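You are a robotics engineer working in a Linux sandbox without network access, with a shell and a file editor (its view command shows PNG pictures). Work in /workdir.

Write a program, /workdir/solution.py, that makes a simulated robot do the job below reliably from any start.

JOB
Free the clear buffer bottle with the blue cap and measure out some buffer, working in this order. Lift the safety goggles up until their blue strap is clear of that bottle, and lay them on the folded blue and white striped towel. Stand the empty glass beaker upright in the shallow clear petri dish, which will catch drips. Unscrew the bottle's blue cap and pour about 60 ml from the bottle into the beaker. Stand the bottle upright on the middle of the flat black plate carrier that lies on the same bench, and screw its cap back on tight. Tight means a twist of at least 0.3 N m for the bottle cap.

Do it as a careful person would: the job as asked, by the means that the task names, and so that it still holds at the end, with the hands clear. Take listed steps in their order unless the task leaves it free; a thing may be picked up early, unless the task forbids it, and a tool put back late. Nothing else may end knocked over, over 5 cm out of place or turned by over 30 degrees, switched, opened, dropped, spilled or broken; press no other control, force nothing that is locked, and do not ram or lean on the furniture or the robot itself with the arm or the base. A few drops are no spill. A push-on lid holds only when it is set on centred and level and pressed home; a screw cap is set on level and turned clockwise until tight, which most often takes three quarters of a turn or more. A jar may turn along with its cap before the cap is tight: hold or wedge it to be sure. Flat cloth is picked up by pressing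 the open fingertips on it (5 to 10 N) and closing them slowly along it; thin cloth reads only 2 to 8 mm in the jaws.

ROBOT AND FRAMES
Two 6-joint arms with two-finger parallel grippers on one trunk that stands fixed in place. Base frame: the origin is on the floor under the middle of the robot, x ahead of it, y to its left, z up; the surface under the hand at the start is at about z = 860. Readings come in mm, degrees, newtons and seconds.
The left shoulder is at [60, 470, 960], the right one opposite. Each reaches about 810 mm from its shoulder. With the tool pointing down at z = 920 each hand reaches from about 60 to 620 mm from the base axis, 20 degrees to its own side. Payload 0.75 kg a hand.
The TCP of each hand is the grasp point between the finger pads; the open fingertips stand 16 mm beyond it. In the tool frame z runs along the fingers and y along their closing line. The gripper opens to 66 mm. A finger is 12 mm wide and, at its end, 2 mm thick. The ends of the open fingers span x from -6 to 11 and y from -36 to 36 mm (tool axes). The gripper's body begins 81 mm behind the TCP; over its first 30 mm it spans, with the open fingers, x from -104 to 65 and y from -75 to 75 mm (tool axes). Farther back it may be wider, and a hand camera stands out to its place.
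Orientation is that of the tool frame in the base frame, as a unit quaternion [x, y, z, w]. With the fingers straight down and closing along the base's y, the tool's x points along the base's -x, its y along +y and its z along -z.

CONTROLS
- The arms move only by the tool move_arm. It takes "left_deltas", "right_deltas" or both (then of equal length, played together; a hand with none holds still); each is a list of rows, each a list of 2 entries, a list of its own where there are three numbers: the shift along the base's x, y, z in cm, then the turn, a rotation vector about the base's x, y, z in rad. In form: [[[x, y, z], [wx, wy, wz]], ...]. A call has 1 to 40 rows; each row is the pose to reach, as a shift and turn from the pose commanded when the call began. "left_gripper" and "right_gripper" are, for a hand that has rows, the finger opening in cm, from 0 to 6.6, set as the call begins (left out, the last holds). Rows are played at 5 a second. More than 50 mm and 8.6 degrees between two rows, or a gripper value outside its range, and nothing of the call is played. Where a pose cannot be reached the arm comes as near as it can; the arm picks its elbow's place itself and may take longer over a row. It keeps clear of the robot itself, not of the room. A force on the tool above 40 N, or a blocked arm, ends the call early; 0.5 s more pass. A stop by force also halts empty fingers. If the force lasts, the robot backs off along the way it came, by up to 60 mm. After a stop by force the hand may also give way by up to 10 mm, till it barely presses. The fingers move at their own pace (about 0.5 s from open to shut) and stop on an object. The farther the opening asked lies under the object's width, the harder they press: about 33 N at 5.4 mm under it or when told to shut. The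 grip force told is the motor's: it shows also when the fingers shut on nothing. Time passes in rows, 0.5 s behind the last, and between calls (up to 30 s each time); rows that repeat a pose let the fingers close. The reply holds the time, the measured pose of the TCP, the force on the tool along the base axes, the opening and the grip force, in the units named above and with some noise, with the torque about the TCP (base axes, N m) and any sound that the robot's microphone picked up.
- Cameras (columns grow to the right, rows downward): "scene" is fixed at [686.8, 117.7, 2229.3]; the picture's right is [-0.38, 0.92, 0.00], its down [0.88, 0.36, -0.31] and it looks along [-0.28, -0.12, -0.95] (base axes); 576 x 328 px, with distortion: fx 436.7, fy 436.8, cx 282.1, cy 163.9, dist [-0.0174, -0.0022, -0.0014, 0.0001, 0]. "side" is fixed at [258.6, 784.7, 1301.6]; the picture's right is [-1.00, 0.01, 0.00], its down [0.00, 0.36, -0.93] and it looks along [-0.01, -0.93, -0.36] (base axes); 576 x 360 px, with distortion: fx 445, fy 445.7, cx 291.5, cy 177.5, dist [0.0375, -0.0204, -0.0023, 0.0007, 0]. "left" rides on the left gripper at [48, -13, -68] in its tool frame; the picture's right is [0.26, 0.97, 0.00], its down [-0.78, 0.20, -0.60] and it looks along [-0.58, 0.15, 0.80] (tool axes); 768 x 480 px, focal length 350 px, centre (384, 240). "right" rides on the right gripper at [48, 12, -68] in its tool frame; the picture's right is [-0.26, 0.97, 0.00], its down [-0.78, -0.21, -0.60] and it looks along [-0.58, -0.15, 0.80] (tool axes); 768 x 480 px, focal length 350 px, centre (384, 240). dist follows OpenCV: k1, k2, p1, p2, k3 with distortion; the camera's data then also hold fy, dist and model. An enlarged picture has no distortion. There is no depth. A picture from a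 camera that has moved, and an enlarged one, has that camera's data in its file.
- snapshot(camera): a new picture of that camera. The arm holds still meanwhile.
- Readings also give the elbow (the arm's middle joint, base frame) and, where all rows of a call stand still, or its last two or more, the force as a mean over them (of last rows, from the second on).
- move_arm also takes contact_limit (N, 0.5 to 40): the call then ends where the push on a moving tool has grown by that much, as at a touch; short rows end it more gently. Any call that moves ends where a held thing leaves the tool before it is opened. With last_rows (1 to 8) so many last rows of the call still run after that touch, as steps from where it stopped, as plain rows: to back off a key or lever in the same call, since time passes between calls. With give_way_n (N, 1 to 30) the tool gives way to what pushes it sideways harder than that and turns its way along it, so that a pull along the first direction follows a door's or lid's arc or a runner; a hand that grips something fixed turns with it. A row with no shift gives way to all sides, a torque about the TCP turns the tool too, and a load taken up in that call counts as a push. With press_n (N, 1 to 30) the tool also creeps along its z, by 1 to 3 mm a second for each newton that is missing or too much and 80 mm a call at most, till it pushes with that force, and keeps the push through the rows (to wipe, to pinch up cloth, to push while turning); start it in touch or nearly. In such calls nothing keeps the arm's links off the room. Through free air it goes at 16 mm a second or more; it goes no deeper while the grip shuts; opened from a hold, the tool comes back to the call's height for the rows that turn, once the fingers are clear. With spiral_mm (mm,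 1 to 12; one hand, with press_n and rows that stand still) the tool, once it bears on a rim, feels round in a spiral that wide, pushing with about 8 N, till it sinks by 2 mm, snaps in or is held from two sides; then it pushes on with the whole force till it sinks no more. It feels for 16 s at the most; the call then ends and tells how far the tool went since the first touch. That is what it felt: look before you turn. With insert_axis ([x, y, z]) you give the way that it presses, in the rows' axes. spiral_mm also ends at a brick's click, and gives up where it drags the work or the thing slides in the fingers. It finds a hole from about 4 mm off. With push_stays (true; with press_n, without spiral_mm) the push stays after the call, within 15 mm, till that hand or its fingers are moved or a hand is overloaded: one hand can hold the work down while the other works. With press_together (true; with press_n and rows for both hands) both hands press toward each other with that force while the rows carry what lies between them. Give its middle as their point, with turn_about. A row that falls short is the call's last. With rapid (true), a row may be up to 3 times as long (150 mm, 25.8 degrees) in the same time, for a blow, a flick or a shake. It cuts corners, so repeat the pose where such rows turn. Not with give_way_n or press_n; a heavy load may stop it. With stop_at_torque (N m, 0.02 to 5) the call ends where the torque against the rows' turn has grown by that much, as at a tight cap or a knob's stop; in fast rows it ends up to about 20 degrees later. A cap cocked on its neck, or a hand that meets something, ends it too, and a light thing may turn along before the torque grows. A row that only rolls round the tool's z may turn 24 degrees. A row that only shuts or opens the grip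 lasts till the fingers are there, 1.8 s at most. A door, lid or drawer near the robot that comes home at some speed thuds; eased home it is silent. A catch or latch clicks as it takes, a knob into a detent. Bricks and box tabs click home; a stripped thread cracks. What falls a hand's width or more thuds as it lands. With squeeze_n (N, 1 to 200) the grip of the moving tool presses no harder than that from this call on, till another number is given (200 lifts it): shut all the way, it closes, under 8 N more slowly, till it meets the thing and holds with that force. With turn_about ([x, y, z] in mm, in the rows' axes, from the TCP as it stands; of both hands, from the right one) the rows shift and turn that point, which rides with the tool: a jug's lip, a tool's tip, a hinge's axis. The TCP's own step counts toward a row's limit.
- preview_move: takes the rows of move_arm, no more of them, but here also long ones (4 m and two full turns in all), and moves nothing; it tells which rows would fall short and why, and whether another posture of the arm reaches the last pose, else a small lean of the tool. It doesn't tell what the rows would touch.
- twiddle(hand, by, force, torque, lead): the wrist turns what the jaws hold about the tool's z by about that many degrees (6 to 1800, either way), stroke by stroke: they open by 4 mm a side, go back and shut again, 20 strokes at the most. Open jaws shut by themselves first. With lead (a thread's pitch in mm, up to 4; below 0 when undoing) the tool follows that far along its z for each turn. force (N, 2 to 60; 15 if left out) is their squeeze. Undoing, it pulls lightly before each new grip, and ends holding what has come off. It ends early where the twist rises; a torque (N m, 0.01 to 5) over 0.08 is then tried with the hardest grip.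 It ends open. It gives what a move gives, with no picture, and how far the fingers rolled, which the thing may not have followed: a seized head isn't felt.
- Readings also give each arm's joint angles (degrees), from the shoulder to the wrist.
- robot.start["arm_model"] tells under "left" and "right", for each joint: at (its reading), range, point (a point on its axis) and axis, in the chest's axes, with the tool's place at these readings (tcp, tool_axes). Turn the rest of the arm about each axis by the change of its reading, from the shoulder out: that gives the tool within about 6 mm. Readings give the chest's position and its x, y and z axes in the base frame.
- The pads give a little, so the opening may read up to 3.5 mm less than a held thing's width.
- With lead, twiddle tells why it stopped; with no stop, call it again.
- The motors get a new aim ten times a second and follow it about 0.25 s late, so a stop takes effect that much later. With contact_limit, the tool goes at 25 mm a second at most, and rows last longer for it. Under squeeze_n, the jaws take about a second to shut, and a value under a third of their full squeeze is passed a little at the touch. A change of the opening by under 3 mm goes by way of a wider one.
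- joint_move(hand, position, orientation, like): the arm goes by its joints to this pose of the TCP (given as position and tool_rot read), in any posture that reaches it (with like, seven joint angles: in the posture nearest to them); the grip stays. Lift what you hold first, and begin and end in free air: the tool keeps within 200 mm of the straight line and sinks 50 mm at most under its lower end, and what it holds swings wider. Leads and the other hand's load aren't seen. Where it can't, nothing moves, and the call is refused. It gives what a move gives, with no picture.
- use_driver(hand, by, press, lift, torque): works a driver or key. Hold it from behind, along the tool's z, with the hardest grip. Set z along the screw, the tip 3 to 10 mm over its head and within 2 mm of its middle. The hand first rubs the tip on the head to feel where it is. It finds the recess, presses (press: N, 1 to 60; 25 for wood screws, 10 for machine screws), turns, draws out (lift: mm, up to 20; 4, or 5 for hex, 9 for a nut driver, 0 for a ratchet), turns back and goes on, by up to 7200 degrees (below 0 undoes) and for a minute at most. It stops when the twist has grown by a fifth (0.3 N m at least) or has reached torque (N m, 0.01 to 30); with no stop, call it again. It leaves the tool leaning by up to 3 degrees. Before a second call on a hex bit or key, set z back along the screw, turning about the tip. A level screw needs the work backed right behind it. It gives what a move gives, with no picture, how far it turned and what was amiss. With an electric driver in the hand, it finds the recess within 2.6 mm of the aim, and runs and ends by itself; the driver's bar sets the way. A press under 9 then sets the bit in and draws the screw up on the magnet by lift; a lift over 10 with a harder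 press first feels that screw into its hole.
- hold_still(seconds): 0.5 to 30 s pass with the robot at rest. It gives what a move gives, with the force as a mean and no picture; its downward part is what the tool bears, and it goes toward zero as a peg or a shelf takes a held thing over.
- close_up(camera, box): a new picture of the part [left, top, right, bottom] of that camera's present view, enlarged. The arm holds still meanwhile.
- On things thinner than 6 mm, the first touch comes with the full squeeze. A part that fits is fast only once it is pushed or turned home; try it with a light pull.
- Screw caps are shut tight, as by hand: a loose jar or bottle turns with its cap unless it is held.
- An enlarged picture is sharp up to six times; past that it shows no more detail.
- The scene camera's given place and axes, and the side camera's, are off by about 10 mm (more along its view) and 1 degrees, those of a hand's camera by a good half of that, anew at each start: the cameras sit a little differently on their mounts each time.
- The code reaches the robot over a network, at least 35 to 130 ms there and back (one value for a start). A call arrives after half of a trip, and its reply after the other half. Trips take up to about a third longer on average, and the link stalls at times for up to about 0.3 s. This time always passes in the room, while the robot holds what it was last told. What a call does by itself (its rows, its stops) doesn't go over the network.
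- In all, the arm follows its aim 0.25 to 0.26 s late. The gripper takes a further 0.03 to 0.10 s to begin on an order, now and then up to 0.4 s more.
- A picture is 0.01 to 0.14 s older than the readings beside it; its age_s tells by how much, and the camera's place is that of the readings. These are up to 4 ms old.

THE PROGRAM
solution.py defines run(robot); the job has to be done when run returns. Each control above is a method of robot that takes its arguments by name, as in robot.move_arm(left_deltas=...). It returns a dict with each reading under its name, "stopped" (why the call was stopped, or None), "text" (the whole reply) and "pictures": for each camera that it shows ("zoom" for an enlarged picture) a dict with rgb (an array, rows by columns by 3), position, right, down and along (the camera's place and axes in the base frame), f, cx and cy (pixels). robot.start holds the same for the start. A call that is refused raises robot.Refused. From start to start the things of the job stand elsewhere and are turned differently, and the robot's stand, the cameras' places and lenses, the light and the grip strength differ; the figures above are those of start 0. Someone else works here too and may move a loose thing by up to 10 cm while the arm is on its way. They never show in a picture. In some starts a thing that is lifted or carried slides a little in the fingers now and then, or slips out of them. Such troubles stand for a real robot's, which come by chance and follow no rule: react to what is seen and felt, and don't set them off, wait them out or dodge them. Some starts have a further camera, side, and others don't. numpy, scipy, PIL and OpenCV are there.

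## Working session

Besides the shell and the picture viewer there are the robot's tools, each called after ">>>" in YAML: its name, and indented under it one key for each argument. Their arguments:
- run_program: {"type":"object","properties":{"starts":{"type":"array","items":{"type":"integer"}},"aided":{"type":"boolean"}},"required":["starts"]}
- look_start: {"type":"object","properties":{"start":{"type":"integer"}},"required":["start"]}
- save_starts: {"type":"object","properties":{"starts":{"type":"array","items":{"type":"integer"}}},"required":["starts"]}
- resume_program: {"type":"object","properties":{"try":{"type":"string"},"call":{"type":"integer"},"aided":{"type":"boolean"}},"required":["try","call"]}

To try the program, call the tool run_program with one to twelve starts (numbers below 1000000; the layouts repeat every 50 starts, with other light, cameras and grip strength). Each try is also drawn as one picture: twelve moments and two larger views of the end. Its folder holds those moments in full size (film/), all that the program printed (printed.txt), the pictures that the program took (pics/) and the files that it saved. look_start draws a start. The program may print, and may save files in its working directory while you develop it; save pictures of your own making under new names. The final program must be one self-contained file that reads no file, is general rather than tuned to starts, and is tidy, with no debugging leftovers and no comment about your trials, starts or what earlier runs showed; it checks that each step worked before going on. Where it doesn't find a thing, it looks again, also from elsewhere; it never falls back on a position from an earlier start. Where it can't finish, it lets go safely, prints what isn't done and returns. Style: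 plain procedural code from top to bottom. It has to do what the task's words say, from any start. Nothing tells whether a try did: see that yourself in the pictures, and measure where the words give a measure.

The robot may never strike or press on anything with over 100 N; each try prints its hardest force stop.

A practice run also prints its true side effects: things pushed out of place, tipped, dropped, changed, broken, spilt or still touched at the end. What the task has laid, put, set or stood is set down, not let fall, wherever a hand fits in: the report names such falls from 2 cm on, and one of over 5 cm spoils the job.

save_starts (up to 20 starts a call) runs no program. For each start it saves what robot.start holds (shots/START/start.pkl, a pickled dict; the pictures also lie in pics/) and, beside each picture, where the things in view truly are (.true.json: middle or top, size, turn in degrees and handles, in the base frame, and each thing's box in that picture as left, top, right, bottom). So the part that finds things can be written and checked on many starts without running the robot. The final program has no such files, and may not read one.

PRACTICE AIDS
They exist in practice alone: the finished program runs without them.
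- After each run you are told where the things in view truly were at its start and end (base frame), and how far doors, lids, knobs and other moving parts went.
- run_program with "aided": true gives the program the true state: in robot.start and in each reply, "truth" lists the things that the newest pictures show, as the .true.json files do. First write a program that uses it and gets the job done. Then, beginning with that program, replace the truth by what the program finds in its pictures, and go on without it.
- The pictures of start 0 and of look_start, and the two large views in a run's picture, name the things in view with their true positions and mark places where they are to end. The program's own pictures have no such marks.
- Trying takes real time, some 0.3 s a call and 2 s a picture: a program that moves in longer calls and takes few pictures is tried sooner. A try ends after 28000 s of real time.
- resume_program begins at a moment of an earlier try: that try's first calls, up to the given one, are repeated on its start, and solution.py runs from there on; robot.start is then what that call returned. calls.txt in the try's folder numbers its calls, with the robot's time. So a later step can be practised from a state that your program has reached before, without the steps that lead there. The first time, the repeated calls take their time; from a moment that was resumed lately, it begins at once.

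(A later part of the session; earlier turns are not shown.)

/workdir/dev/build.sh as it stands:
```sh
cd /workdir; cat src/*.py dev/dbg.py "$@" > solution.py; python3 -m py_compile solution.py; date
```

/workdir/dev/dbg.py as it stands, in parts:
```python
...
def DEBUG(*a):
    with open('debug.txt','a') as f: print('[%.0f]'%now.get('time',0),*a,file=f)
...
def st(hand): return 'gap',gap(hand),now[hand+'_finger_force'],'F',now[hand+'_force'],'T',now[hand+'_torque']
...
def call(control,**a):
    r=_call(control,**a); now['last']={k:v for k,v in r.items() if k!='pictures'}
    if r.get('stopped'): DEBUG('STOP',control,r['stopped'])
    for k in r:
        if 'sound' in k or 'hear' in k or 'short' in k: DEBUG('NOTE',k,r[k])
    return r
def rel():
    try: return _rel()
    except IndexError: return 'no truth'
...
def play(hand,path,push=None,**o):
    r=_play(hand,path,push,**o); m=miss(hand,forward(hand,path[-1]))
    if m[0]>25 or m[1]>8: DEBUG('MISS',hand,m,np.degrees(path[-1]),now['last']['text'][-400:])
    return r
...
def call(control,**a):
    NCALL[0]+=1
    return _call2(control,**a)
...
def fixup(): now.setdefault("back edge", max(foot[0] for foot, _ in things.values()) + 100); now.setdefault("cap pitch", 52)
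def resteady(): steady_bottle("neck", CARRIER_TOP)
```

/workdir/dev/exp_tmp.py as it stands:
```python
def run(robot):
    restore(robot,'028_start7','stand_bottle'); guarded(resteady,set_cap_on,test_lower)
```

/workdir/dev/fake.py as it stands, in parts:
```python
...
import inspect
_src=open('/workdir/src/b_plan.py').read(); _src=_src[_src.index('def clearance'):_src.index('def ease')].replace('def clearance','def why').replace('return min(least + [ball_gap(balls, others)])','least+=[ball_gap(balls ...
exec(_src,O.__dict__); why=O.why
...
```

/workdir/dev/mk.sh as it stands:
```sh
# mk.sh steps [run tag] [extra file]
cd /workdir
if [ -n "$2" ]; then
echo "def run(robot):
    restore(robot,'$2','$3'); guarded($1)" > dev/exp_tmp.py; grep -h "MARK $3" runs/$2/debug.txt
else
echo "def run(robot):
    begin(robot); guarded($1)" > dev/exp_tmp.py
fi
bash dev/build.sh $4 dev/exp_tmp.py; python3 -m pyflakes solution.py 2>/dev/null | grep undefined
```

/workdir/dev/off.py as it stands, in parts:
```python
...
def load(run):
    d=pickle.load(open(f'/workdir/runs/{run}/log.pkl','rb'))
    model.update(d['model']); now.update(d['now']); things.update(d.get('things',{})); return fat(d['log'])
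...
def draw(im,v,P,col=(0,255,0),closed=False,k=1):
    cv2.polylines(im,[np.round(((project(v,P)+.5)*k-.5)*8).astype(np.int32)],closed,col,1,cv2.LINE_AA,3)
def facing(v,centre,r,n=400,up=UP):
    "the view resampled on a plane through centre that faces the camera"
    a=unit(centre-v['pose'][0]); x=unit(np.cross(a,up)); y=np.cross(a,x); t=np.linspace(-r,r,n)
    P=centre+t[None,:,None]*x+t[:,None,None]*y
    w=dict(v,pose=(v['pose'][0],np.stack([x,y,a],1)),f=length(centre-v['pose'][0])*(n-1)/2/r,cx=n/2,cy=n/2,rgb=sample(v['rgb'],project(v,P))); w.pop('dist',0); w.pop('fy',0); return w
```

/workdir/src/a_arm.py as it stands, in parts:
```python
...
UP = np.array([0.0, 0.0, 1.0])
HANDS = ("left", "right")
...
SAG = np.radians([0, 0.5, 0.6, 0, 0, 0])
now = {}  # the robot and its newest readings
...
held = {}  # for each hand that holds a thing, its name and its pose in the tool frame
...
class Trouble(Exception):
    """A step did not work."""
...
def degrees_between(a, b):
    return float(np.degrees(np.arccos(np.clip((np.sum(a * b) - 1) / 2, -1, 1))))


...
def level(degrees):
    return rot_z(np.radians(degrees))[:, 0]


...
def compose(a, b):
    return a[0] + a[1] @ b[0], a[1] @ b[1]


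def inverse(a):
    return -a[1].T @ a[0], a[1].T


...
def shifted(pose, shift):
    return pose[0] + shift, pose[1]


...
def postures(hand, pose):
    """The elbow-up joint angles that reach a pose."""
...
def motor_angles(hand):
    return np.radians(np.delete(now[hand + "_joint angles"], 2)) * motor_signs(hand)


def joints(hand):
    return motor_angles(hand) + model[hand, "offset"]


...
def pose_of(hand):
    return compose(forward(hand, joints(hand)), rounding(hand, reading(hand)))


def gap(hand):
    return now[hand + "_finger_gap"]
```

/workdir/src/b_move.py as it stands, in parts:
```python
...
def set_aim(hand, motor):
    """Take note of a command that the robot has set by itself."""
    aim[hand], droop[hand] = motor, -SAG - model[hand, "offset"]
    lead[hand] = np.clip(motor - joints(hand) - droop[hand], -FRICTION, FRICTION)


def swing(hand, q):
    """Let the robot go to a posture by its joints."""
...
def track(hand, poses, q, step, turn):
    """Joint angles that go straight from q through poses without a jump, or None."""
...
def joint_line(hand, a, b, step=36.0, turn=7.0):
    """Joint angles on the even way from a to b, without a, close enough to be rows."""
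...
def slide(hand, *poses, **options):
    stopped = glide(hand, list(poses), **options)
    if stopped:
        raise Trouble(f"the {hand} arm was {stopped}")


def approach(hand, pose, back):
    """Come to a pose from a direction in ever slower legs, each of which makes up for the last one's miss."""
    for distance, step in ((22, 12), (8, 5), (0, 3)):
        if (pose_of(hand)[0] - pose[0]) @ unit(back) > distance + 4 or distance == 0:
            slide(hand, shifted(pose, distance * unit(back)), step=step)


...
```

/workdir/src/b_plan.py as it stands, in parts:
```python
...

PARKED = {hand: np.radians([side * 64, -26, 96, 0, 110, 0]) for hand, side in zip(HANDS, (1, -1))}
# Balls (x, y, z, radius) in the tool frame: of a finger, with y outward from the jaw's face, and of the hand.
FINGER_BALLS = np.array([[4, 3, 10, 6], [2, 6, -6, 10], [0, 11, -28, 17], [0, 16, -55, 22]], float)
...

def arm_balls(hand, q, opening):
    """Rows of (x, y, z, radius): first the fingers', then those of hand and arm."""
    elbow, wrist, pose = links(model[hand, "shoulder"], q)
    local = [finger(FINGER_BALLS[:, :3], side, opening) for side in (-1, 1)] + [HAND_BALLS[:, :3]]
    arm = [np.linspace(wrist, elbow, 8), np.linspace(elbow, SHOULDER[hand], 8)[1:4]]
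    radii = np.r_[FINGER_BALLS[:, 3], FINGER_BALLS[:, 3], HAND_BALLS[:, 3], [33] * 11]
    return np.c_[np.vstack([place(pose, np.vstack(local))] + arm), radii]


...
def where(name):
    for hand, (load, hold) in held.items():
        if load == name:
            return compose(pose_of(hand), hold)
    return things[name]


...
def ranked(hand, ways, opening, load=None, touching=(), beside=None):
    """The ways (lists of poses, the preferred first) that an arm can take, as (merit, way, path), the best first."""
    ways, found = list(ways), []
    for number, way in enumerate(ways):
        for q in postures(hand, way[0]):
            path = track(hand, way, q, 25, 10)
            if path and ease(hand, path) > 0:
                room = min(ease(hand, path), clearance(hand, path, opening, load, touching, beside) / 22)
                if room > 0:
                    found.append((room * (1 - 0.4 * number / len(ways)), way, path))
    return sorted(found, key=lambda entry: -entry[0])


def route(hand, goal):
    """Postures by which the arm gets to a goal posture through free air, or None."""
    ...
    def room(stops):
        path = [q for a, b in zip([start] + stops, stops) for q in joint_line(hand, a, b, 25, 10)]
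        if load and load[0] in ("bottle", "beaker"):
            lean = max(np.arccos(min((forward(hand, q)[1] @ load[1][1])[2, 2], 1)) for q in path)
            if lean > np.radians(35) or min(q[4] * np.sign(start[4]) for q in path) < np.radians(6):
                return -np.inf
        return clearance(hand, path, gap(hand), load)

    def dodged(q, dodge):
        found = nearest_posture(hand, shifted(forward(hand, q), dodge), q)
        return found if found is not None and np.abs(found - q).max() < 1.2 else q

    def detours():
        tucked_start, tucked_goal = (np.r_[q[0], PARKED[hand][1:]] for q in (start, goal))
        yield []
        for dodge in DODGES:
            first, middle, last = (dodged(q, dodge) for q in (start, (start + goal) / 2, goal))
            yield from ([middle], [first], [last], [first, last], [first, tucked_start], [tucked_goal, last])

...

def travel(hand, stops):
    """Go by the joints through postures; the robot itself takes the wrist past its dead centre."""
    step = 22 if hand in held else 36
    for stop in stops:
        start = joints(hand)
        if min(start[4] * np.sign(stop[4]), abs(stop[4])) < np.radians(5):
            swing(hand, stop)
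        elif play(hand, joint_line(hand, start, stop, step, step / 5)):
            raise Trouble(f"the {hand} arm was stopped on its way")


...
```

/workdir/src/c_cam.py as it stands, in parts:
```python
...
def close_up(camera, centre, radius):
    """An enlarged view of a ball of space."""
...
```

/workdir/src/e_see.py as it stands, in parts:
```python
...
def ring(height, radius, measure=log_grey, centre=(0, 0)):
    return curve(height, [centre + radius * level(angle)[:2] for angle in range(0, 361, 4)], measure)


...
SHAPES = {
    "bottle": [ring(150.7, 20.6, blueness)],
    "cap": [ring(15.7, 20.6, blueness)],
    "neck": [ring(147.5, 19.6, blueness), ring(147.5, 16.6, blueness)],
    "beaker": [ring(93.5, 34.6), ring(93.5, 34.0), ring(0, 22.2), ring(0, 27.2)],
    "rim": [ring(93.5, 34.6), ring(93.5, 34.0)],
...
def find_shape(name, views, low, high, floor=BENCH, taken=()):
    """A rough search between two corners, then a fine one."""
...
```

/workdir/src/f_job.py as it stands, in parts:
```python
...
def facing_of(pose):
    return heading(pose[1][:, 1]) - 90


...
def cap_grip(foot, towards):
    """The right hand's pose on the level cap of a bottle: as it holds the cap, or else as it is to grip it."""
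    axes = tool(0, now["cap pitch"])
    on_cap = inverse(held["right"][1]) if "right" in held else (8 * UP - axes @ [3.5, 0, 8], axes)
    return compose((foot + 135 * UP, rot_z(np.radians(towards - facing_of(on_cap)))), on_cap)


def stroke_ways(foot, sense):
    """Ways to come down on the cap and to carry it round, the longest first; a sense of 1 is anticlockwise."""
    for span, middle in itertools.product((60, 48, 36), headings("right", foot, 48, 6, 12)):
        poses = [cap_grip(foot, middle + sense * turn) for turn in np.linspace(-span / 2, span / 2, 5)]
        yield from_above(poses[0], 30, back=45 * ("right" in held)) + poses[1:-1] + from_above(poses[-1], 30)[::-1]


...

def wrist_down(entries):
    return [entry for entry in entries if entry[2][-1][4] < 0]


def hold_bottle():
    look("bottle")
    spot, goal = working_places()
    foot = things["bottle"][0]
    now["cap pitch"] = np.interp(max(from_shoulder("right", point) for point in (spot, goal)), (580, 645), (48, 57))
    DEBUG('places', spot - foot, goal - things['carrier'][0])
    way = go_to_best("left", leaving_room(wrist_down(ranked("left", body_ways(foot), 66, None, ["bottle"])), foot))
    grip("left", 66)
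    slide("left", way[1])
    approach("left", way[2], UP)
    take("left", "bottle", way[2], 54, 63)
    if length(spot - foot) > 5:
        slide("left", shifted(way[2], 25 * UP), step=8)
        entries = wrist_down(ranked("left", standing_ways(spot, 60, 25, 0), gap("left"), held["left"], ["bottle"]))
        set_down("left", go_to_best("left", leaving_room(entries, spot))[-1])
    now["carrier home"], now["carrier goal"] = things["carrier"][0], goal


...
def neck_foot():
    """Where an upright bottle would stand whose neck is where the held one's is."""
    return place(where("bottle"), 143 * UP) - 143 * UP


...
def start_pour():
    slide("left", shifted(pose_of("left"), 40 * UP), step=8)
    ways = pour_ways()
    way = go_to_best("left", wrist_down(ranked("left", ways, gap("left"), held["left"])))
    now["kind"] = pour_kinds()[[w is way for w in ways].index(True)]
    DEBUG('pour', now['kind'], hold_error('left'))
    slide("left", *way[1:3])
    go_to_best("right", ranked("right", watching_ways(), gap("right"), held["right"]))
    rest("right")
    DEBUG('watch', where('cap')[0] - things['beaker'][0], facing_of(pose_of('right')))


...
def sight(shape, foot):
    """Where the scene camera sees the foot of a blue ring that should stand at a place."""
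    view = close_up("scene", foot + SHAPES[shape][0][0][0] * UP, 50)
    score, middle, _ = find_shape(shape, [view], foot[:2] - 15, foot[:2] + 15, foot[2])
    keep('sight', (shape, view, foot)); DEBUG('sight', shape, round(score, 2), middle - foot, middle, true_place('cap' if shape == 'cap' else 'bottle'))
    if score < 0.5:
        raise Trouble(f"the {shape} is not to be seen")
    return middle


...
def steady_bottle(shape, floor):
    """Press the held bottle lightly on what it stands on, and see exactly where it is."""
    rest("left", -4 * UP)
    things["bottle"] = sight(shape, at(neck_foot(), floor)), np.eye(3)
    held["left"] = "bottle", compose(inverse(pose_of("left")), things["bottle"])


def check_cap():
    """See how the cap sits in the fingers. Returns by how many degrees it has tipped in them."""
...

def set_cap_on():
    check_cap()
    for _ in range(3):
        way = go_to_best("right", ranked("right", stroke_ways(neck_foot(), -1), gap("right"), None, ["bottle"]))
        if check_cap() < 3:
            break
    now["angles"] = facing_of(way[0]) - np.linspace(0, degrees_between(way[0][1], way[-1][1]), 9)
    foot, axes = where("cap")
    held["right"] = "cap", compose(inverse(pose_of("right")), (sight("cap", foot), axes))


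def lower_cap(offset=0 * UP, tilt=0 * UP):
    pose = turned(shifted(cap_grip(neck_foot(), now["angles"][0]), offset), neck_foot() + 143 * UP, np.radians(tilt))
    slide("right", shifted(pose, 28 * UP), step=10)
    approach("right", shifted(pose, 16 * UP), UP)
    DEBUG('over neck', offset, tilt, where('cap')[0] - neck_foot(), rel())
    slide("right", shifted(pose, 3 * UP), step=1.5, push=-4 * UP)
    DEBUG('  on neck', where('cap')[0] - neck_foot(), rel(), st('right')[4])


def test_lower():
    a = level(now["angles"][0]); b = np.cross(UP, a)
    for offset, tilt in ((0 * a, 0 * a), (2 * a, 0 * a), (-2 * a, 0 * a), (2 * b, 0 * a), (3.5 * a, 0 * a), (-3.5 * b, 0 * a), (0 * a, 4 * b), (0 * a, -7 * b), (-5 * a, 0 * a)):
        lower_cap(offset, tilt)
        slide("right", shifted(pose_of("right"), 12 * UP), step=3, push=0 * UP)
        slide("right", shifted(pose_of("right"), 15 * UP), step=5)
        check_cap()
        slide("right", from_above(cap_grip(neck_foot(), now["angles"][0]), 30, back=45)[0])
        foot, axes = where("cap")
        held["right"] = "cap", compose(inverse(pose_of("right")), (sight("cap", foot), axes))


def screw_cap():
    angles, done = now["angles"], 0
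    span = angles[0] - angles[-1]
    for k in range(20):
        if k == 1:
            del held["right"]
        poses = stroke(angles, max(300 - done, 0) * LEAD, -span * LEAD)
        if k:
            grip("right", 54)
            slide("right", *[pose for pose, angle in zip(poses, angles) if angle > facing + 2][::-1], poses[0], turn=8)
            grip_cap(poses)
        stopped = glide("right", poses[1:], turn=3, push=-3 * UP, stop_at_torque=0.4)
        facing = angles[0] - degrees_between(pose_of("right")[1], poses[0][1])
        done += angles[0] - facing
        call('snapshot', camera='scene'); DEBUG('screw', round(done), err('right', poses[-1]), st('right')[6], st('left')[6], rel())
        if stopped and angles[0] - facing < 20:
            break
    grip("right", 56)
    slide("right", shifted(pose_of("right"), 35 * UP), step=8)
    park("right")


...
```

```bash
cd /workdir && python3 - <<'E'
p='src/b_plan.py'; s=open(p).read()
s=s.replace('''PARKED = {hand: np.radians([side * 64, -26, 96, 0, 110, 0]) for hand, side in zip(HANDS, (1, -1))}
''','')
s=s.replace('''def arm_balls(''','''def parked(hand, bend=1):
    """A posture out of everything's way, with the wrist bent down (1) or up (-1)."""
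    return np.radians([64 if hand == "left" else -64, -26, 96, 0, 110 if bend > 0 else -25, 0])


def arm_balls(''')
s=s.replace('''        for q in postures(hand, way[0]):
            path = track(hand, way, q, 25, 10)
''','''        bend = -1 if hand == "left" and way[0][1][2, 2] > -0.6 else 1
        for q in postures(hand, way[0]):
            path = q[4] * bend > 0 and track(hand, way, q, 25, 10)
''')
s=s.replace('''if lean > np.radians(35) or min(q[4] * np.sign(start[4]) for q in path) < np.radians(6):''','''if lean > np.radians(35):''')
s=s.replace('''        return found if found is not None and np.abs(found - q).max() < 1.2 else q''','''        usable = found is not None and np.abs(found - q).max() < 1.2 and found[4] * np.sign(q[4]) > 0.15
        return found if usable else q''')
s=s.replace('np.r_[q[0], PARKED[hand][1:]]','np.r_[q[0], parked(hand, q[4])[1:]]')
a=s.index('def travel(')
s=s[:a]+'''def go_to(hand, goal):
    """Go to a posture by the joints. Returns whether there is a free way."""
    if goal[4] * joints(hand)[4] < 0:
        if not go_to(hand, parked(hand, -goal[4])):
            return False
        swing(hand, parked(hand, goal[4]))
    stops, step = route(hand, goal), 22 if hand in held else 36
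    for stop in stops or []:
        if play(hand, joint_line(hand, joints(hand), stop, step, step / 5)):
            raise Trouble(f"the {hand} arm was stopped on its way")
    return stops is not None


def go_to_best(hand, entries):
    """Go to the beginning of the best of the ranked ways that can be got to, and return that way."""
    for _, way, path in entries[:8]:
        if go_to(hand, path[0]):
            return way
    raise Trouble(f"the {hand} arm finds no free way")


def park(hand):
    goal = parked(hand, joints(hand)[4])
    if np.abs(joints(hand) - goal).max() > 0.1:
        go_to_best(hand, [(1, None, [goal])])
'''
open(p,'w').write(s)
import re
for p in('src/d_cal.py','src/e_see.py','src/f_job.py','dev/fake.py'):
    s=open(p).read(); s=re.sub(r'PARKED\[([^\]]*)\]',r'parked(\1)',s)
    if 'f_job' in p:
        a=s.index('def wrist_down'); b=s.index('def hold_bottle'); s=s[:a]+s[b:]
        s=re.sub(r'wrist_down\((ranked\(.*?\["(?:bottle|carrier)"\]\))\)',r'\1',s); s=s.replace('wrist_down(ranked("left", ways, gap("left"), held["left"]))','ranked("left", ways, gap("left"), held["left"])')
    open(p,'w').write(s)
E
grep -n "wrist_down\|travel" src/*.py; bash dev/mk.sh resteady,set_cap_on,test_lower 028_start7 stand_bottle
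```

```text
[434] MARK stand_bottle call 278
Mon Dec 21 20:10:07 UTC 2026
```

>>> resume_program:
  try: "028_start7"
  call: 278
  aided: true

```text
start 7: the program ran to its end; ended at 577 s after 91 calls; force stops 0; side effects: bench carrier was pushed out of place; buffer is still touched; buffer/cap is still touched; picture: runs/031_start7/film.png
truly, at the start (base frame, mm): safety goggles middle [365.0, 50.0, 897.0], turned -90.0 degrees; blotting towel top [273.0, -268.0, 876.0], turned 20.0 degrees; lab beaker middle [303.0, 319.0, 907.0], turned -168.0 degrees; petri dish top [457.0, 217.0, 864.0], turned -170.0 degrees; buffer bottle middle [375.0, 50.0, 934.0], turned -90.0 degrees; bench carrier top [512.0, -244.0, 884.0], turned 153.0 degrees; bottle cap middle [375.0, 50.0, 1003.0], turned -90.0 degrees; blotting towel middle [273.0, -268.0, 868.0], turned 20.0 degrees; petri dish middle [457.0, 217.0, 867.0], turned -170.0 degrees; plate carrier middle [510.0, -248.0, 875.0], turned 153.0 degrees; plate lid middle [570.0, 170.0, 872.0], turned -6.0 degrees; microplate middle [570.0, 170.0, 867.0], turned -6.0 degrees; plate nest middle [570.0, 360.0, 872.0], turned -90.0 degrees
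truly, at the end (base frame, mm): safety goggles middle [273.0, -257.0, 913.0], turned -75.0 degrees; blotting towel top [272.0, -267.0, 876.0], turned 20.0 degrees; lab beaker middle [461.0, 218.0, 911.0], turned -167.0 degrees; petri dish top [457.0, 217.0, 864.0], turned -170.0 degrees; buffer bottle middle [483.0, -113.0, 958.0], turned -104.0 degrees; bench carrier top [484.0, -114.0, 884.0], turned 156.0 degrees; bottle cap middle [493.0, -154.0, 1059.0], turned 177.0 degrees; plate carrier middle [482.0, -119.0, 875.0], turned 156.0 degrees; bench plate reader open key middle [671.0, -278.0, 1042.0], slid to -0.0 (shut 0.0, open 3.0); bench plate reader read key middle [671.0, -284.0, 945.0], slid to -0.0 (shut 0.0, open 3.0); blotting towel middle [272.0, -267.0, 868.0], turned 20.0 degrees; bench plate reader tray middle [775.0, -127.0, 924.0], slid to 0.0 (shut 0.0, open 190.0); plate lid middle [570.0, 170.0, 872.0], turned -6.0 degrees; microplate middle [570.0, 170.0, 867.0], turned -6.0 degrees; petri dish middle [457.0, 217.0, 867.0], turned -170.0 degrees; incubator door middle [728.0, -527.0, 1034.0], turned to 0.0 degrees (shut 0.0, open 115.0)
truly, parts that move: bench plate reader read key slides from 0 (shut) to 3 (open) mm: -0 at the start, -0 to -0 on the way, -0 at the end; bench plate reader open key slides from 0 (shut) to 3 (open) mm: -0 at the start, -0 to -0 on the way, -0 at the end; bench plate reader tray slides from 0 (shut) to 190 (open) mm: 0 at the start, 0 to 0 on the way, 0 at the end; incubator door turns from 0 (shut) to 115 (open) degrees: 0 at the start, 0 to 0 on the way, 0 at the end
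```

```bash
cd /workdir && cut -c1-170 runs/031_start7/debug.txt | grep -v cpu
```

```text
[435] sight neck 0.95 [ 0.11 -0.17  0.  ] [ 486.57 -111.17  884.  ] ([482.0, -114.0, 958.0], -104.0, 0)
[435] MARK resteady call 280
[435] cap in hand 0.71 [-0.9 -0.4 -5.6] 2 true-model [-2.2  1.6  1.1] tilt true 49 model 54.6
[450] cap in hand 0.81 [-1.3  0.4 -1.7] 6 true-model [-2.2  0.6 -0.8] tilt true 5 model 6.0
[453] cap in hand 0.81 [ 0.4  0.  -0.4] 1 true-model [-2.1  1.4 -0.8] tilt true 0 model 0.5
[453] sight cap 0.61 [0.26 0.57 0.  ] [ 493.34 -155.91 1051.75] ([491.0, -155.0, 1059.0], 177.0, 0)
[453] MARK set_cap_on call 288
[459] over neck [-0.  0.  0.] [-0.  0.  0.] [ -0.68   0.64 150.14] cap-b [ 2.  4. 84.] 281 tilt 0 1 b [482.0, -114.0, 958.0] -104
[461]   on neck [ -0.6    0.57 148.53] cap-b [ 2.  5. 82.] 281 tilt 0 2 b [482.0, -114.0, 958.0] -104 [16.5, 6.2, 21.8]
[465] cap in hand 0.81 [ 0.4  0.4 -0.8] 0 true-model [-2.1  2.3 -0.3] tilt true 2 model 1.4
[467] sight cap 0.6 [1.6  0.67 0.  ] [ 495.55 -154.   1050.83] ([492.0, -153.0, 1058.0], 177.0, 1)
[472] over neck [-0.35  1.97  0.  ] [-0.  0.  0.] [  0.17   0.98 150.85] cap-b [ 1.  5. 85.] 281 tilt 0 1 b [482.0, -114.0, 958.0] -104
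[474]   on neck [  0.36   1.41 149.19] cap-b [ 2.  5. 82.] 280 tilt 0 2 b [482.0, -113.0, 958.0] -104 [16.8, 3.9, 23.6]
[478] cap in hand 0.84 [ 0.4  2.  -0.4] 0 true-model [-1.8  2.   0.1] tilt true 2 model 1.2
[481] sight cap 0.6 [1.72 1.2  0.  ] [ 495.1  -154.4  1049.39] ([492.0, -153.0, 1057.0], 177.0, 0)
[485] over neck [ 0.35 -1.97 -0.  ] [-0.  0.  0.] [ -0.45  -1.58 150.26] cap-b [ 1.  2. 84.] 281 tilt 0 0 b [482.0, -114.0, 958.0] -104
[488]   on neck [ -0.25  -1.76 149.02] cap-b [ 1.  2. 82.] 280 tilt 0 2 b [482.0, -114.0, 958.0] -104 [11.4, 4.9, 17.1]
[491] cap in hand 0.82 [ 0.4  1.6 -0.4] 0 true-model [-2.5  1.6 -0.3] tilt true 1 model 1.0
[494] sight cap 0.58 [1.38 0.69 0.  ] [ 496.32 -154.38 1045.68] ([493.0, -153.0, 1053.0], 177.0, 1)
[498] over neck [-1.97 -0.35  0.  ] [-0.  0.  0.] [ -1.97  -1.45 152.47] cap-b [-1.  3. 86.] 281 tilt 0 1 b [482.0, -114.0, 958.0] -104
[501]   on neck [ -2.08  -1.59 148.28] cap-b [ 0.  2. 82.] 281 tilt 1 2 b [483.0, -113.0, 958.0] -104 [15.6, 1.4, 21.4]
[504] cap in hand 0.85 [ 0.4  1.6 -0.8] 0 true-model [-2.2  2.3 -0.7] tilt true 2 model 1.2
[507] sight cap 0.61 [0.92 1.16 0.  ] [ 494.79 -153.75 1050.5 ] ([492.0, -153.0, 1058.0], 177.0, 1)
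[512] over neck [-0.61  3.45  0.  ] [-0.  0.  0.] [  0.03   3.05 149.66] cap-b [ 1.  6. 83.] 281 tilt 0 0 b [483.0, -113.0, 958.0] -104
[514]   on neck [ -0.38   3.16 148.84] cap-b [ 1.  6. 82.] 280 tilt 0 1 b [482.0, -113.0, 958.0] -104 [22.3, 9.3, 12.9]
[518] cap in hand 0.86 [ 0.8  1.2 -0.8] 0 true-model [-1.7  2.6 -0.8] tilt true 1 model 1.0
[520] sight cap 0.6 [1.48 1.52 0.  ] [ 496.5  -154.12 1050.31] ([493.0, -153.0, 1058.0], 177.0, 1)
[525] over neck [ 3.45  0.61 -0.  ] [-0.  0.  0.] [  3.39  -0.53 153.16] cap-b [ 5.  2. 87.] 281 tilt 0 0 b [482.0, -113.0, 958.0] -104
[528]   on neck [  3.1   -0.52 150.36] cap-b [ 4.  3. 84.] 280 tilt 0 2 b [483.0, -113.0, 958.0] -104 [14.3, 2.0, 24.8]
[531] cap in hand 0.83 [ 0.4  1.6 -0.4] 0 true-model [-1.8  2.2 -0.5] tilt true 3 model 2.4
[534] sight cap 0.61 [1.96 0.52 0.  ] [ 497.08 -154.99 1047.67] ([493.0, -154.0, 1055.0], 177.0, 0)
[539] over neck [-0.  0.  0.] [-3.94 -0.7   0.  ] [ -0.79   0.34 148.75] cap-b [ 0.  4. 82.] 281 tilt 0 4 b [483.0, -113.0, 958.0] -104
[541]   on neck [ -0.17   0.21 148.18] cap-b [ 0.  4. 82.] 281 tilt 0 3 b [483.0, -113.0, 958.0] -104 [20.8, 10.2, 12.8]
[545] cap in hand 0.85 [ 0.4  2.  -0.8] 0 true-model [-2.5  2.2 -0.6] tilt true 3 model 3.0
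[550] sight cap 0.6 [1.06 1.08 0.  ] [ 495.29 -153.56 1048.94] ([492.0, -152.0, 1056.0], 177.0, 1)
[555] over neck [-0.  0.  0.] [ 6.89  1.22 -0.  ] [ -0.23   0.13 153.81] cap-b [ 1.  3. 87.] 281 tilt 0 7 b [483.0, -113.0, 958.0] -104
[558]   on neck [  0.16   1.06 149.88] cap-b [ 2.  4. 83.] 281 tilt 0 5 b [483.0, -113.0, 958.0] -104 [17.3, 4.8, 22.6]
[561] cap in hand 0.79 [0.  1.2 0. ] 4 true-model [-2.5  2.1 -0.8] tilt true 5 model 4.3
[564] sight cap 0.63 [0.94 0.43 0.  ] [ 496.26 -154.94 1050.8 ] ([493.0, -154.0, 1058.0], 177.0, 1)
[568] over neck [ 0.87 -4.92 -0.  ] [-0.  0.  0.] [  0.45  -4.75 151.23] cap-b [ 2. -1. 85.] 281 tilt 0 1 b [483.0, -113.0, 958.0] -104
[571]   on neck [ -0.04  -4.31 147.96] cap-b [ 2. -1. 82.] 280 tilt 0 2 b [483.0, -113.0, 958.0] -104 [15.6, 3.3, 22.1]
[574] cap in hand 0.8 [0.  0.8 0. ] 0 true-model [-2.1  1.8 -0.4] tilt true 2 model 2.1
[577] sight cap 0.63 [0.5  0.04 0.  ] [ 496.15 -154.93 1051.39] ([493.0, -154.0, 1059.0], 177.0, 1)
[577] MARK test_lower call 369
```

```bash
cd /workdir && cat > dev/x.py <<'E'
from dev.off import *
L=load('031_start7'); d=pickle.load(open('runs/031_start7/log.pkl','rb')); 
v,b,h=[v for t,v in L if t=='cap'][3]; foot=np.array([484.5,-113.7,884])
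f=facing(v,foot+145*UP,40,560); im=bgr(f); 
for z,c in((135,(0,255,0)),(148,(0,0,255))): draw(im,f,np.array([foot+19.5*level(a)+z*UP for a in range(0,361,6)]),c)
S=[v for t,v in L if t=='sight']; out=[im]
for k,(z,c) in ((0,(147.5,np.array([486.57,-111.17,884]))),(1,(15.7,np.array([493.34,-155.91,1051.75])))):
    g=facing(S[k][1],c+z*UP,32,560,up=np.array([1.,0,0])); im=bgr(g,1); draw(im,g,np.array([c+z*UP+(19.6,20.6)[k]*level(a) for a in range(0,361,6)])); out.append(im)
cv2.imwrite('/tmp/m.png',np.hstack(out))
E
python3 -m dev.x
```

```text
(no output)
```

View /tmp/m.png

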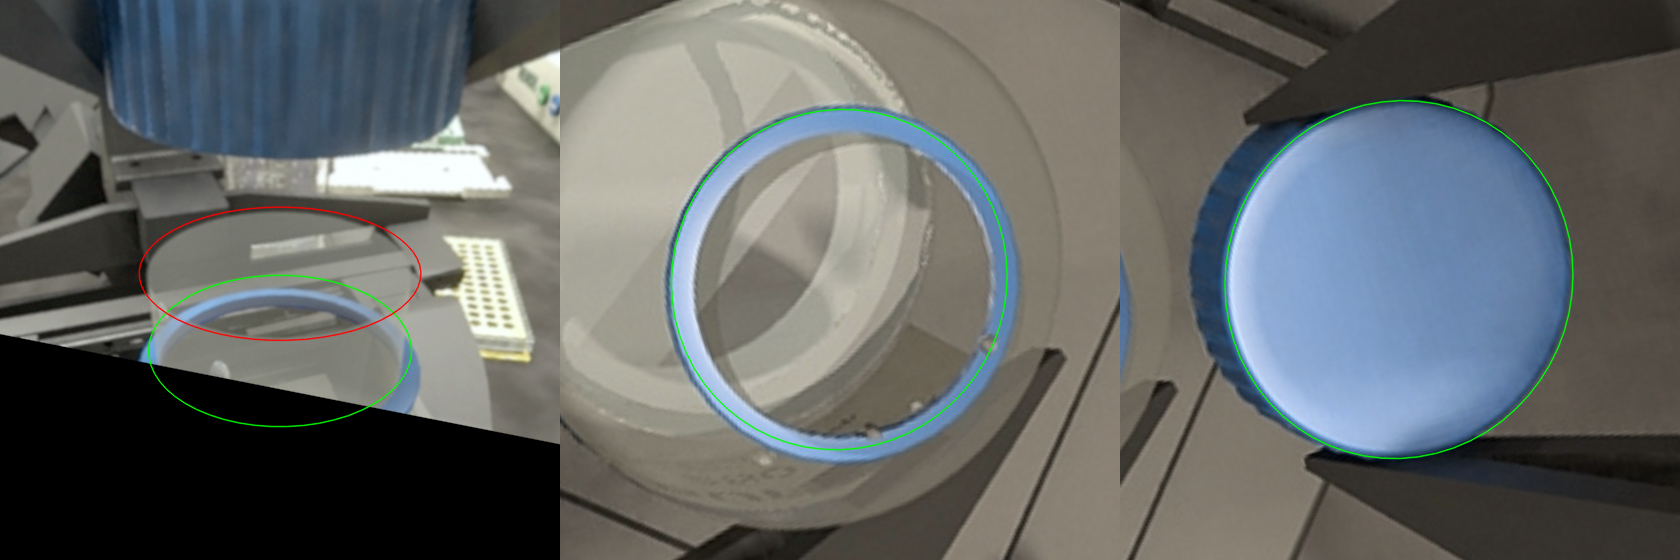

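```bash
cd /workdir && python3 - <<'E'
p='src/e_see.py'; s=open(p).read()
s=s.replace('''    "cap": [ring(15.7, 20.6, blueness)],
    "neck": [ring(147.5, 19.6, blueness), ring(147.5, 16.6, blueness)],''','''    "cap": [ring(15.3, 20.7, blueness), ring(15.3, 20.6), ring(0.5, 20.8, blueness)],
    "collar": [ring(131.5, 20.8, blueness), ring(131.5, 17.8, blueness)],''')
open(p,'w').write(s)
p='src/f_job.py'; s=open(p).read()
s=s.replace('steady_bottle("neck"','steady_bottle("collar"').replace('if score < 0.5:\n        raise Trouble(f"the {shape}','if score < 0.4:\n        raise Trouble(f"the {shape}')
s=s.replace('''    DEBUG('  on neck', where('cap')[0] - neck_foot(), rel(), st('right')[4])
''','''    DEBUG('  on neck', where('cap')[0] - neck_foot(), rel(), st('right')[4])
    if (where("cap")[0] - neck_foot())[2] > 143:
        r = call("move_arm", right_deltas=[[[0, 0, 0], [0, 0, 0]]] * 3, press_n=5, spiral_mm=4, insert_axis=[0, 0, -1])
        set_aim("right", motor_angles("right") - SAG)
        DEBUG('  spiral', where('cap')[0] - neck_foot(), rel(), st('right')[4], r['text'][:r['text'].find('time:')][:250])
''')
s=s.replace('(0 * a, 0 * a), (2 * a, 0 * a), (-2 * a, 0 * a), (2 * b, 0 * a), (3.5 * a, 0 * a), (-3.5 * b, 0 * a), (0 * a, 4 * b), (0 * a, -7 * b), (-5 * a, 0 * a))','(0 * a, 0 * a), (0 * a, 0 * a), (2 * a, 0 * a), (-2 * b, 0 * a), (-3 * a, 0 * a), (0 * a, 4 * b), (0 * a, -7 * b))')
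s=s.replace('slide("right", shifted(pose_of("right"), 12 * UP), step=3, push=0 * UP)','slide("right", shifted(pose_of("right"), 16 * UP), step=3, push=0 * UP); DEBUG("  up", rel())')
open(p,'w').write(s)
E
sed -i 's/steady_bottle("neck"/steady_bottle("collar"/' dev/dbg.py; bash dev/mk.sh resteady,set_cap_on,test_lower 028_start7 stand_bottle
```

```text
[434] MARK stand_bottle call 278
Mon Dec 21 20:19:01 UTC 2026
```

>>> resume_program:
  try: "028_start7"
  call: 278
  aided: true

```text
start 7: the program ran to its end; ended at 576 s after 74 calls; force stops 0; side effects: bench carrier was pushed out of place; buffer is still touched; buffer/cap is still touched; picture: runs/032_start7/film.png
truly, at the start (base frame, mm): safety goggles middle [365.0, 50.0, 897.0], turned -90.0 degrees; blotting towel top [273.0, -268.0, 876.0], turned 20.0 degrees; lab beaker middle [303.0, 319.0, 907.0], turned -168.0 degrees; petri dish top [457.0, 217.0, 864.0], turned -170.0 degrees; buffer bottle middle [375.0, 50.0, 934.0], turned -90.0 degrees; bench carrier top [512.0, -244.0, 884.0], turned 153.0 degrees; bottle cap middle [375.0, 50.0, 1003.0], turned -90.0 degrees; blotting towel middle [273.0, -268.0, 868.0], turned 20.0 degrees; petri dish middle [457.0, 217.0, 867.0], turned -170.0 degrees; plate carrier middle [510.0, -248.0, 875.0], turned 153.0 degrees; plate lid middle [570.0, 170.0, 872.0], turned -6.0 degrees; microplate middle [570.0, 170.0, 867.0], turned -6.0 degrees; plate nest middle [570.0, 360.0, 872.0], turned -90.0 degrees
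truly, at the end (base frame, mm): safety goggles middle [273.0, -257.0, 913.0], turned -75.0 degrees; blotting towel top [272.0, -267.0, 876.0], turned 20.0 degrees; lab beaker middle [461.0, 218.0, 911.0], turned -167.0 degrees; petri dish top [457.0, 217.0, 864.0], turned -170.0 degrees; buffer bottle middle [478.0, -116.0, 958.0], turned -106.0 degrees; bench carrier top [485.0, -114.0, 884.0], turned 156.0 degrees; bottle cap middle [487.0, -161.0, 1057.0], turned 177.0 degrees; plate carrier middle [483.0, -119.0, 875.0], turned 156.0 degrees; bench plate reader open key middle [671.0, -278.0, 1042.0], slid to -0.0 (shut 0.0, open 3.0); bench plate reader read key middle [671.0, -284.0, 945.0], slid to -0.0 (shut 0.0, open 3.0); blotting towel middle [272.0, -267.0, 868.0], turned 20.0 degrees; bench plate reader tray middle [775.0, -127.0, 924.0], slid to 0.0 (shut 0.0, open 190.0); plate lid middle [570.0, 170.0, 872.0], turned -6.0 degrees; microplate middle [570.0, 170.0, 867.0], turned -6.0 degrees; petri dish middle [457.0, 217.0, 867.0], turned -170.0 degrees; incubator door middle [728.0, -527.0, 1034.0], turned to 0.0 degrees (shut 0.0, open 115.0)
truly, parts that move: bench plate reader read key slides from 0 (shut) to 3 (open) mm: -0 at the start, -0 to -0 on the way, -0 at the end; bench plate reader open key slides from 0 (shut) to 3 (open) mm: -0 at the start, -0 to -0 on the way, -0 at the end; bench plate reader tray slides from 0 (shut) to 190 (open) mm: 0 at the start, 0 to 0 on the way, 0 at the end; incubator door turns from 0 (shut) to 115 (open) degrees: 0 at the start, 0 to 0 on the way, 0 at the end
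```

```bash
cd /workdir && cut -c1-330 runs/032_start7/debug.txt | grep -v "cpu\|cap in hand" | sed 's/b \[48.*\] -10.//'
```

```text
[435] sight collar 0.97 [-2.17 -3.67  0.  ] [ 484.28 -114.66  884.  ] ([482.0, -114.0, 958.0], -104.0, 0)
[435] MARK resteady call 280
[451] sight cap 0.56 [-0.7  -0.09  0.  ] [ 492.71 -159.45 1047.05] ([491.0, -158.0, 1055.0], 177.0, 0)
[451] MARK set_cap_on call 287
[457] over neck [-0.  0.  0.] [-0.  0.  0.] [  0.54  -1.13 150.76] cap-b [ 2. -1. 84.] 280 tilt 0 0 
[459]   on neck [  0.69  -0.59 148.3 ] cap-b [ 3. -1. 82.] 280 tilt 0 1  [15.8, 1.6, 24.2]
[476]   spiral [  0.51  -1.87 148.13] cap-b [ 1. -2. 82.] 278 tilt 1 1  [20.4, 17.2, 16.1] 
[478]   up cap-b [  5. -14.  82.] 278 tilt 2 1 b [479.0, -116.0, 959.0] -105
[482] sight cap 0.57 [0.71 1.66 0.  ] [ 493.49 -163.69 1043.59] ([491.0, -163.0, 1051.0], 176.0, 0)
[486] over neck [-0.  0.  0.] [-0.  0.  0.] [  1.15  -1.12 151.95] cap-b [ 1. -1. 85.] 282 tilt 2 1 b [479.0, -116.0, 959.0] -105
[489]   on neck [  0.4   -1.37 139.11] cap-b [ 1. -1. 73.] 281 tilt 1 1 b [479.0, -116.0, 958.0] -105 [20.9, 7.3, 12.0]
[491]   up cap-b [-1. -2. 86.] 281 tilt 1 1 b [479.0, -116.0, 958.0] -105
[495] sight cap 0.56 [-0.01  1.08  0.  ] [ 489.54 -160.31 1049.82] ([488.0, -159.0, 1057.0], 177.0, 1)
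[499] over neck [-0.34  1.97  0.  ] [-0.  0.  0.] [ -1.01   2.45 152.1 ] cap-b [ 0.  3. 86.] 282 tilt 1 0 b [479.0, -116.0, 958.0] -105
[502]   on neck [ -0.64   1.95 148.54] cap-b [ 0.  2. 82.] 281 tilt 1 1 b [479.0, -116.0, 958.0] -105 [21.0, 10.0, 13.6]
[509] STOP move_arm stopped in row 3 (right hand): it sank and bears again, or is held from two sides; the commanded pose is now the measured one
[509]   spiral [ -0.77  -0.35 139.28] cap-b [-1. -1. 73.] 281 tilt 1 1 b [479.0, -116.0, 958.0] -106 [5.6, 0.8, 2.2] 
[511]   up cap-b [ 0.  0. 85.] 281 tilt 1 1 b [478.0, -117.0, 958.0] -106
[516] sight cap 0.57 [1.53 1.31 0.  ] [ 490.09 -160.82 1048.72] ([487.0, -160.0, 1056.0], 177.0, 1)
[520] over neck [ 1.97  0.34 -0.  ] [-0.  0.  0.] [  1.06   0.8  153.27] cap-b [ 0.  0. 87.] 283 tilt 1 0 b [478.0, -116.0, 958.0] -106
[523]   on neck [  0.63  -0.65 139.67] cap-b [ 0. -1. 73.] 283 tilt 1 1 b [478.0, -116.0, 958.0] -106 [4.7, 1.8, 8.7]
[525]   up cap-b [ 1. -1. 84.] 282 tilt 1 1 b [477.0, -117.0, 958.0] -106
[530] sight cap 0.55 [-0.27  1.02  0.  ] [ 487.36 -161.39 1049.8 ] ([486.0, -160.0, 1057.0], 176.0, 1)
[534] over neck [ 0.52 -2.96 -0.  ] [-0.  0.  0.] [ -0.74  -2.63 152.66] cap-b [ 0. -2. 86.] 283 tilt 1 1 b [478.0, -117.0, 958.0] -106
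[537]   on neck [ -1.59  -1.64 147.84] cap-b [ 0. -2. 81.] 283 tilt 0 2 b [478.0, -116.0, 958.0] -106 [18.2, 7.1, 16.3]
[543] STOP move_arm stopped in row 3 (right hand): it sank and bears again, or is held from two sides; the commanded pose is now the measured one
[543]   spiral [ -1.25   0.28 139.24] cap-b [-1.  0. 73.] 282 tilt 0 0 b [479.0, -116.0, 958.0] -106 [11.0, 4.4, 5.6] 
[545]   up cap-b [ 1.  0. 82.] 282 tilt 0 0 b [477.0, -117.0, 960.0] -106
[549] sight cap 0.55 [1.26 0.72 0.  ] [ 489.67 -162.94 1046.77] ([487.0, -162.0, 1054.0], 177.0, 1)
[554] over neck [-0.  0.  0.] [-3.94 -0.69  0.  ] [ -1.2   -1.03 152.12] cap-b [-1. -1. 85.] 283 tilt 0 4 b [478.0, -116.0, 958.0] -106
[556]   on neck [ -0.07  -0.24 140.73] cap-b [ 0. -1. 74.] 283 tilt 0 4 b [478.0, -116.0, 958.0] -106 [12.9, 5.3, 12.0]
[558]   up cap-b [-1. -1. 86.] 282 tilt 0 4 b [478.0, -116.0, 958.0] -106
[562] sight cap 0.56 [-0.06  1.07  0.  ] [ 489.53 -161.58 1046.44] ([488.0, -161.0, 1054.0], 177.0, 1)
[567] over neck [-0.  0.  0.] [ 6.9  1.2 -0. ] [ -1.     1.1  148.42] cap-b [ 0. -1. 82.] 283 tilt 0 6 b [478.0, -116.0, 958.0] -106
[569]   on neck [ -1.36   1.07 140.87] cap-b [ 1. -1. 74.] 283 tilt 0 6 b [478.0, -116.0, 958.0] -106 [12.7, 4.9, 15.2]
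[571]   up cap-b [ 1. -1. 90.] 283 tilt 0 7 b [478.0, -116.0, 958.0] -106
[576] sight cap 0.5 [1.65 0.74 0.  ] [ 490.46 -161.74 1050.51] ([487.0, -161.0, 1057.0], 177.0, 5)
[576] MARK test_lower call 352
```

```bash
cd /workdir && python3 - <<'E'
p='src/f_job.py'; s=open(p).read()
s=s.replace(', back=45 * ("right" in held)','')
a=s.index('def set_cap_on'); b=s.index('def screw_cap')
s=s[:a]+'''def cap_height():
    return (where("cap")[0] - neck_foot())[2]


def set_cap_on():
    """Try the level cap on the neck, each time after a look and a little further afield, till it sinks in."""
    check_cap()
    for _ in range(3):
        way = go_to_best("right", ranked("right", stroke_ways(neck_foot(), -1), gap("right"), None, ["bottle"]))
        if check_cap() < 3:
            break
    angles = now["angles"] = facing_of(way[0]) - np.linspace(0, degrees_between(way[0][1], way[-1][1]), 9)
    for trial in range(14):
        aside = 0.75 * np.sqrt(max(trial - 1, 0)) * level(137.5 * trial)
        approach("right", shifted(cap_grip(neck_foot(), angles[0]), 18 * UP + aside), UP)
        foot, axes = where("cap")
        held["right"] = "cap", compose(inverse(pose_of("right")), (sight("cap", foot), axes))
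        seat = cap_grip(neck_foot(), angles[0])
        slide("right", shifted(seat, 15.5 * UP + aside), step=1.5)
        DEBUG('over neck', aside, where('cap')[0] - neck_foot(), rel())
        slide("right", shifted(seat, 7 * UP + aside), step=1.5, push=-1.5 * UP)
        DEBUG('  on neck', where('cap')[0] - neck_foot(), rel(), st('right')[4])
        if cap_height() < 145.5:
            slide("right", shifted(seat, 3 * UP), step=1.5, push=-4 * UP)
            DEBUG('  in neck', where('cap')[0] - neck_foot(), rel(), st('right')[4])
            if cap_height() < 142.5:
                return
        slide("right", shifted(pose_of("right"), (155 - cap_height()) * UP), step=3, push=0 * UP)
    raise Trouble("the cap does not go on the neck")


'''+s[b:]
open(p,'w').write(s)
E
bash dev/mk.sh resteady,set_cap_on,screw_cap,leave_bottle,return_carrier 028_start7 stand_bottle
```

```text
[434] MARK stand_bottle call 278
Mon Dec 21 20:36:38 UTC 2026
```

>>> resume_program:
  try: "028_start7"
  call: 278
  aided: true

```text
start 7: the program ran to its end; ended at 454 s after 10 calls; force stops 0; side effects: bench carrier was pushed out of place; buffer is still touched; buffer/cap is still touched; picture: runs/033_start7/film.png
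truly, at the start (base frame, mm): safety goggles middle [365.0, 50.0, 897.0], turned -90.0 degrees; blotting towel top [273.0, -268.0, 876.0], turned 20.0 degrees; lab beaker middle [303.0, 319.0, 907.0], turned -168.0 degrees; petri dish top [457.0, 217.0, 864.0], turned -170.0 degrees; buffer bottle middle [375.0, 50.0, 934.0], turned -90.0 degrees; bench carrier top [512.0, -244.0, 884.0], turned 153.0 degrees; bottle cap middle [375.0, 50.0, 1003.0], turned -90.0 degrees; blotting towel middle [273.0, -268.0, 868.0], turned 20.0 degrees; petri dish middle [457.0, 217.0, 867.0], turned -170.0 degrees; plate carrier middle [510.0, -248.0, 875.0], turned 153.0 degrees; plate lid middle [570.0, 170.0, 872.0], turned -6.0 degrees; microplate middle [570.0, 170.0, 867.0], turned -6.0 degrees; plate nest middle [570.0, 360.0, 872.0], turned -90.0 degrees
truly, at the end (base frame, mm): safety goggles middle [273.0, -257.0, 913.0], turned -75.0 degrees; blotting towel top [272.0, -267.0, 876.0], turned 20.0 degrees; lab beaker middle [461.0, 218.0, 911.0], turned -167.0 degrees; petri dish top [457.0, 217.0, 864.0], turned -170.0 degrees; buffer bottle middle [482.0, -114.0, 958.0], turned -104.0 degrees; bench carrier top [484.0, -115.0, 884.0], turned 156.0 degrees; bottle cap middle [483.0, -114.0, 1046.0], turned 177.0 degrees; plate carrier middle [482.0, -119.0, 875.0], turned 156.0 degrees; bench plate reader read key middle [671.0, -284.0, 945.0], slid to -0.0 (shut 0.0, open 3.0); bench plate reader open key middle [671.0, -278.0, 1042.0], slid to -0.0 (shut 0.0, open 3.0); blotting towel middle [272.0, -267.0, 868.0], turned 20.0 degrees; bench plate reader tray middle [775.0, -127.0, 924.0], slid to 0.0 (shut 0.0, open 190.0); plate lid middle [570.0, 170.0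, 872.0], turned -6.0 degrees; microplate middle [570.0, 170.0, 867.0], turned -6.0 degrees; petri dish middle [457.0, 217.0, 867.0], turned -170.0 degrees; microplate middle [840.0, 145.0, 1015.0], turned -90.0 degrees
truly, parts that move: bench plate reader read key slides from 0 (shut) to 3 (open) mm: -0 at the start, -0 to -0 on the way, -0 at the end; bench plate reader open key slides from 0 (shut) to 3 (open) mm: -0 at the start, -0 to -0 on the way, -0 at the end; bench plate reader tray slides from 0 (shut) to 190 (open) mm: 0 at the start, 0 to 0 on the way, 0 at the end; incubator door turns from 0 (shut) to 115 (open) degrees: 0 at the start, 0 to 0 on the way, 0 at the end
```

```bash
cd /workdir && cut -c1-230 runs/033_start7/debug.txt | grep -v "cpu\|cap in hand" 
```

```text
[435] sight collar 0.96 [-2.14 -3.59  0.  ] [ 484.26 -114.67  884.  ] ([482.0, -114.0, 958.0], -104.0, 0)
[435] MARK resteady call 280
[454] sight cap 0.37 [0.33 0.84 0.  ] [ 485.38 -114.67 1037.97] ([483.0, -114.0, 1046.0], 177.0, 1)
[454] Traceback (most recent call last):
  File "solution.py", line 1592, in guarded
                            ~^^
  File "solution.py", line 1443, in set_cap_on
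    held["right"] = "cap", compose(inverse(pose_of("right")), (sight("cap", foot), axes))
                                                               ~~~~~^^^^^^^^^^^^^
  File "solution.py", line 1391, in sight
    raise Trouble(f"the {shape} is not to be seen")
<run_path>.Trouble: the cap is not to be seen
```

```bash
cd /workdir && cat > dev/x.py <<'E'
from dev.off import *
for run in('032_start7','033_start7'):
  for t,x in load(run):
    if t=='sight':
        shape,v,foot=x; a=find_shape(shape,[v],foot[:2]-15,foot[:2]+15,foot[2]); b=find_shape(shape,[dict(v,clear=np.ones_like(v['clear']))],foot[:2]-15,foot[:2]+15,foot[2])
        print(shape,round(a[0],2),round(b[0],2),b[1]-a[1])
E
python3 -m dev.x; python3 - <<'E'
p='/workdir/src/f_job.py'; s=open(p).read()
s=s.replace('''    view = close_up("scene", foot + SHAPES[shape][0][0][0] * UP, 50)
''','''    view = close_up("scene", foot + SHAPES[shape][0][0][0] * UP, 50)
    view["clear"][:] = 1
''')
open(p,'w').write(s)
E
bash dev/mk.sh resteady,set_cap_on,screw_cap,leave_bottle,return_carrier 028_start7 stand_bottle
```

```text
collar 0.96 0.94 [0.1  0.02 0.  ]
cap 0.55 0.85 [ 0.51 -0.14  0.  ]
cap 0.57 0.85 [-0.46 -0.49  0.  ]
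cap 0.56 0.86 [ 0.24 -0.33  0.  ]
cap 0.56 0.85 [-0.95 -0.25  0.  ]
cap 0.54 0.84 [ 0.39 -0.23  0.  ]
cap 0.55 0.85 [-0.5  -0.15  0.  ]
cap 0.56 0.86 [ 0.38 -0.32  0.  ]
cap 0.49 0.78 [-0.64 -0.2   0.  ]
collar 0.96 0.94 [0.11 0.01 0.  ]
cap 0.37 0.88 [-0.02 -0.87  0.  ]
[434] MARK stand_bottle call 278
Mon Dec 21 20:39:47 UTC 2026
```

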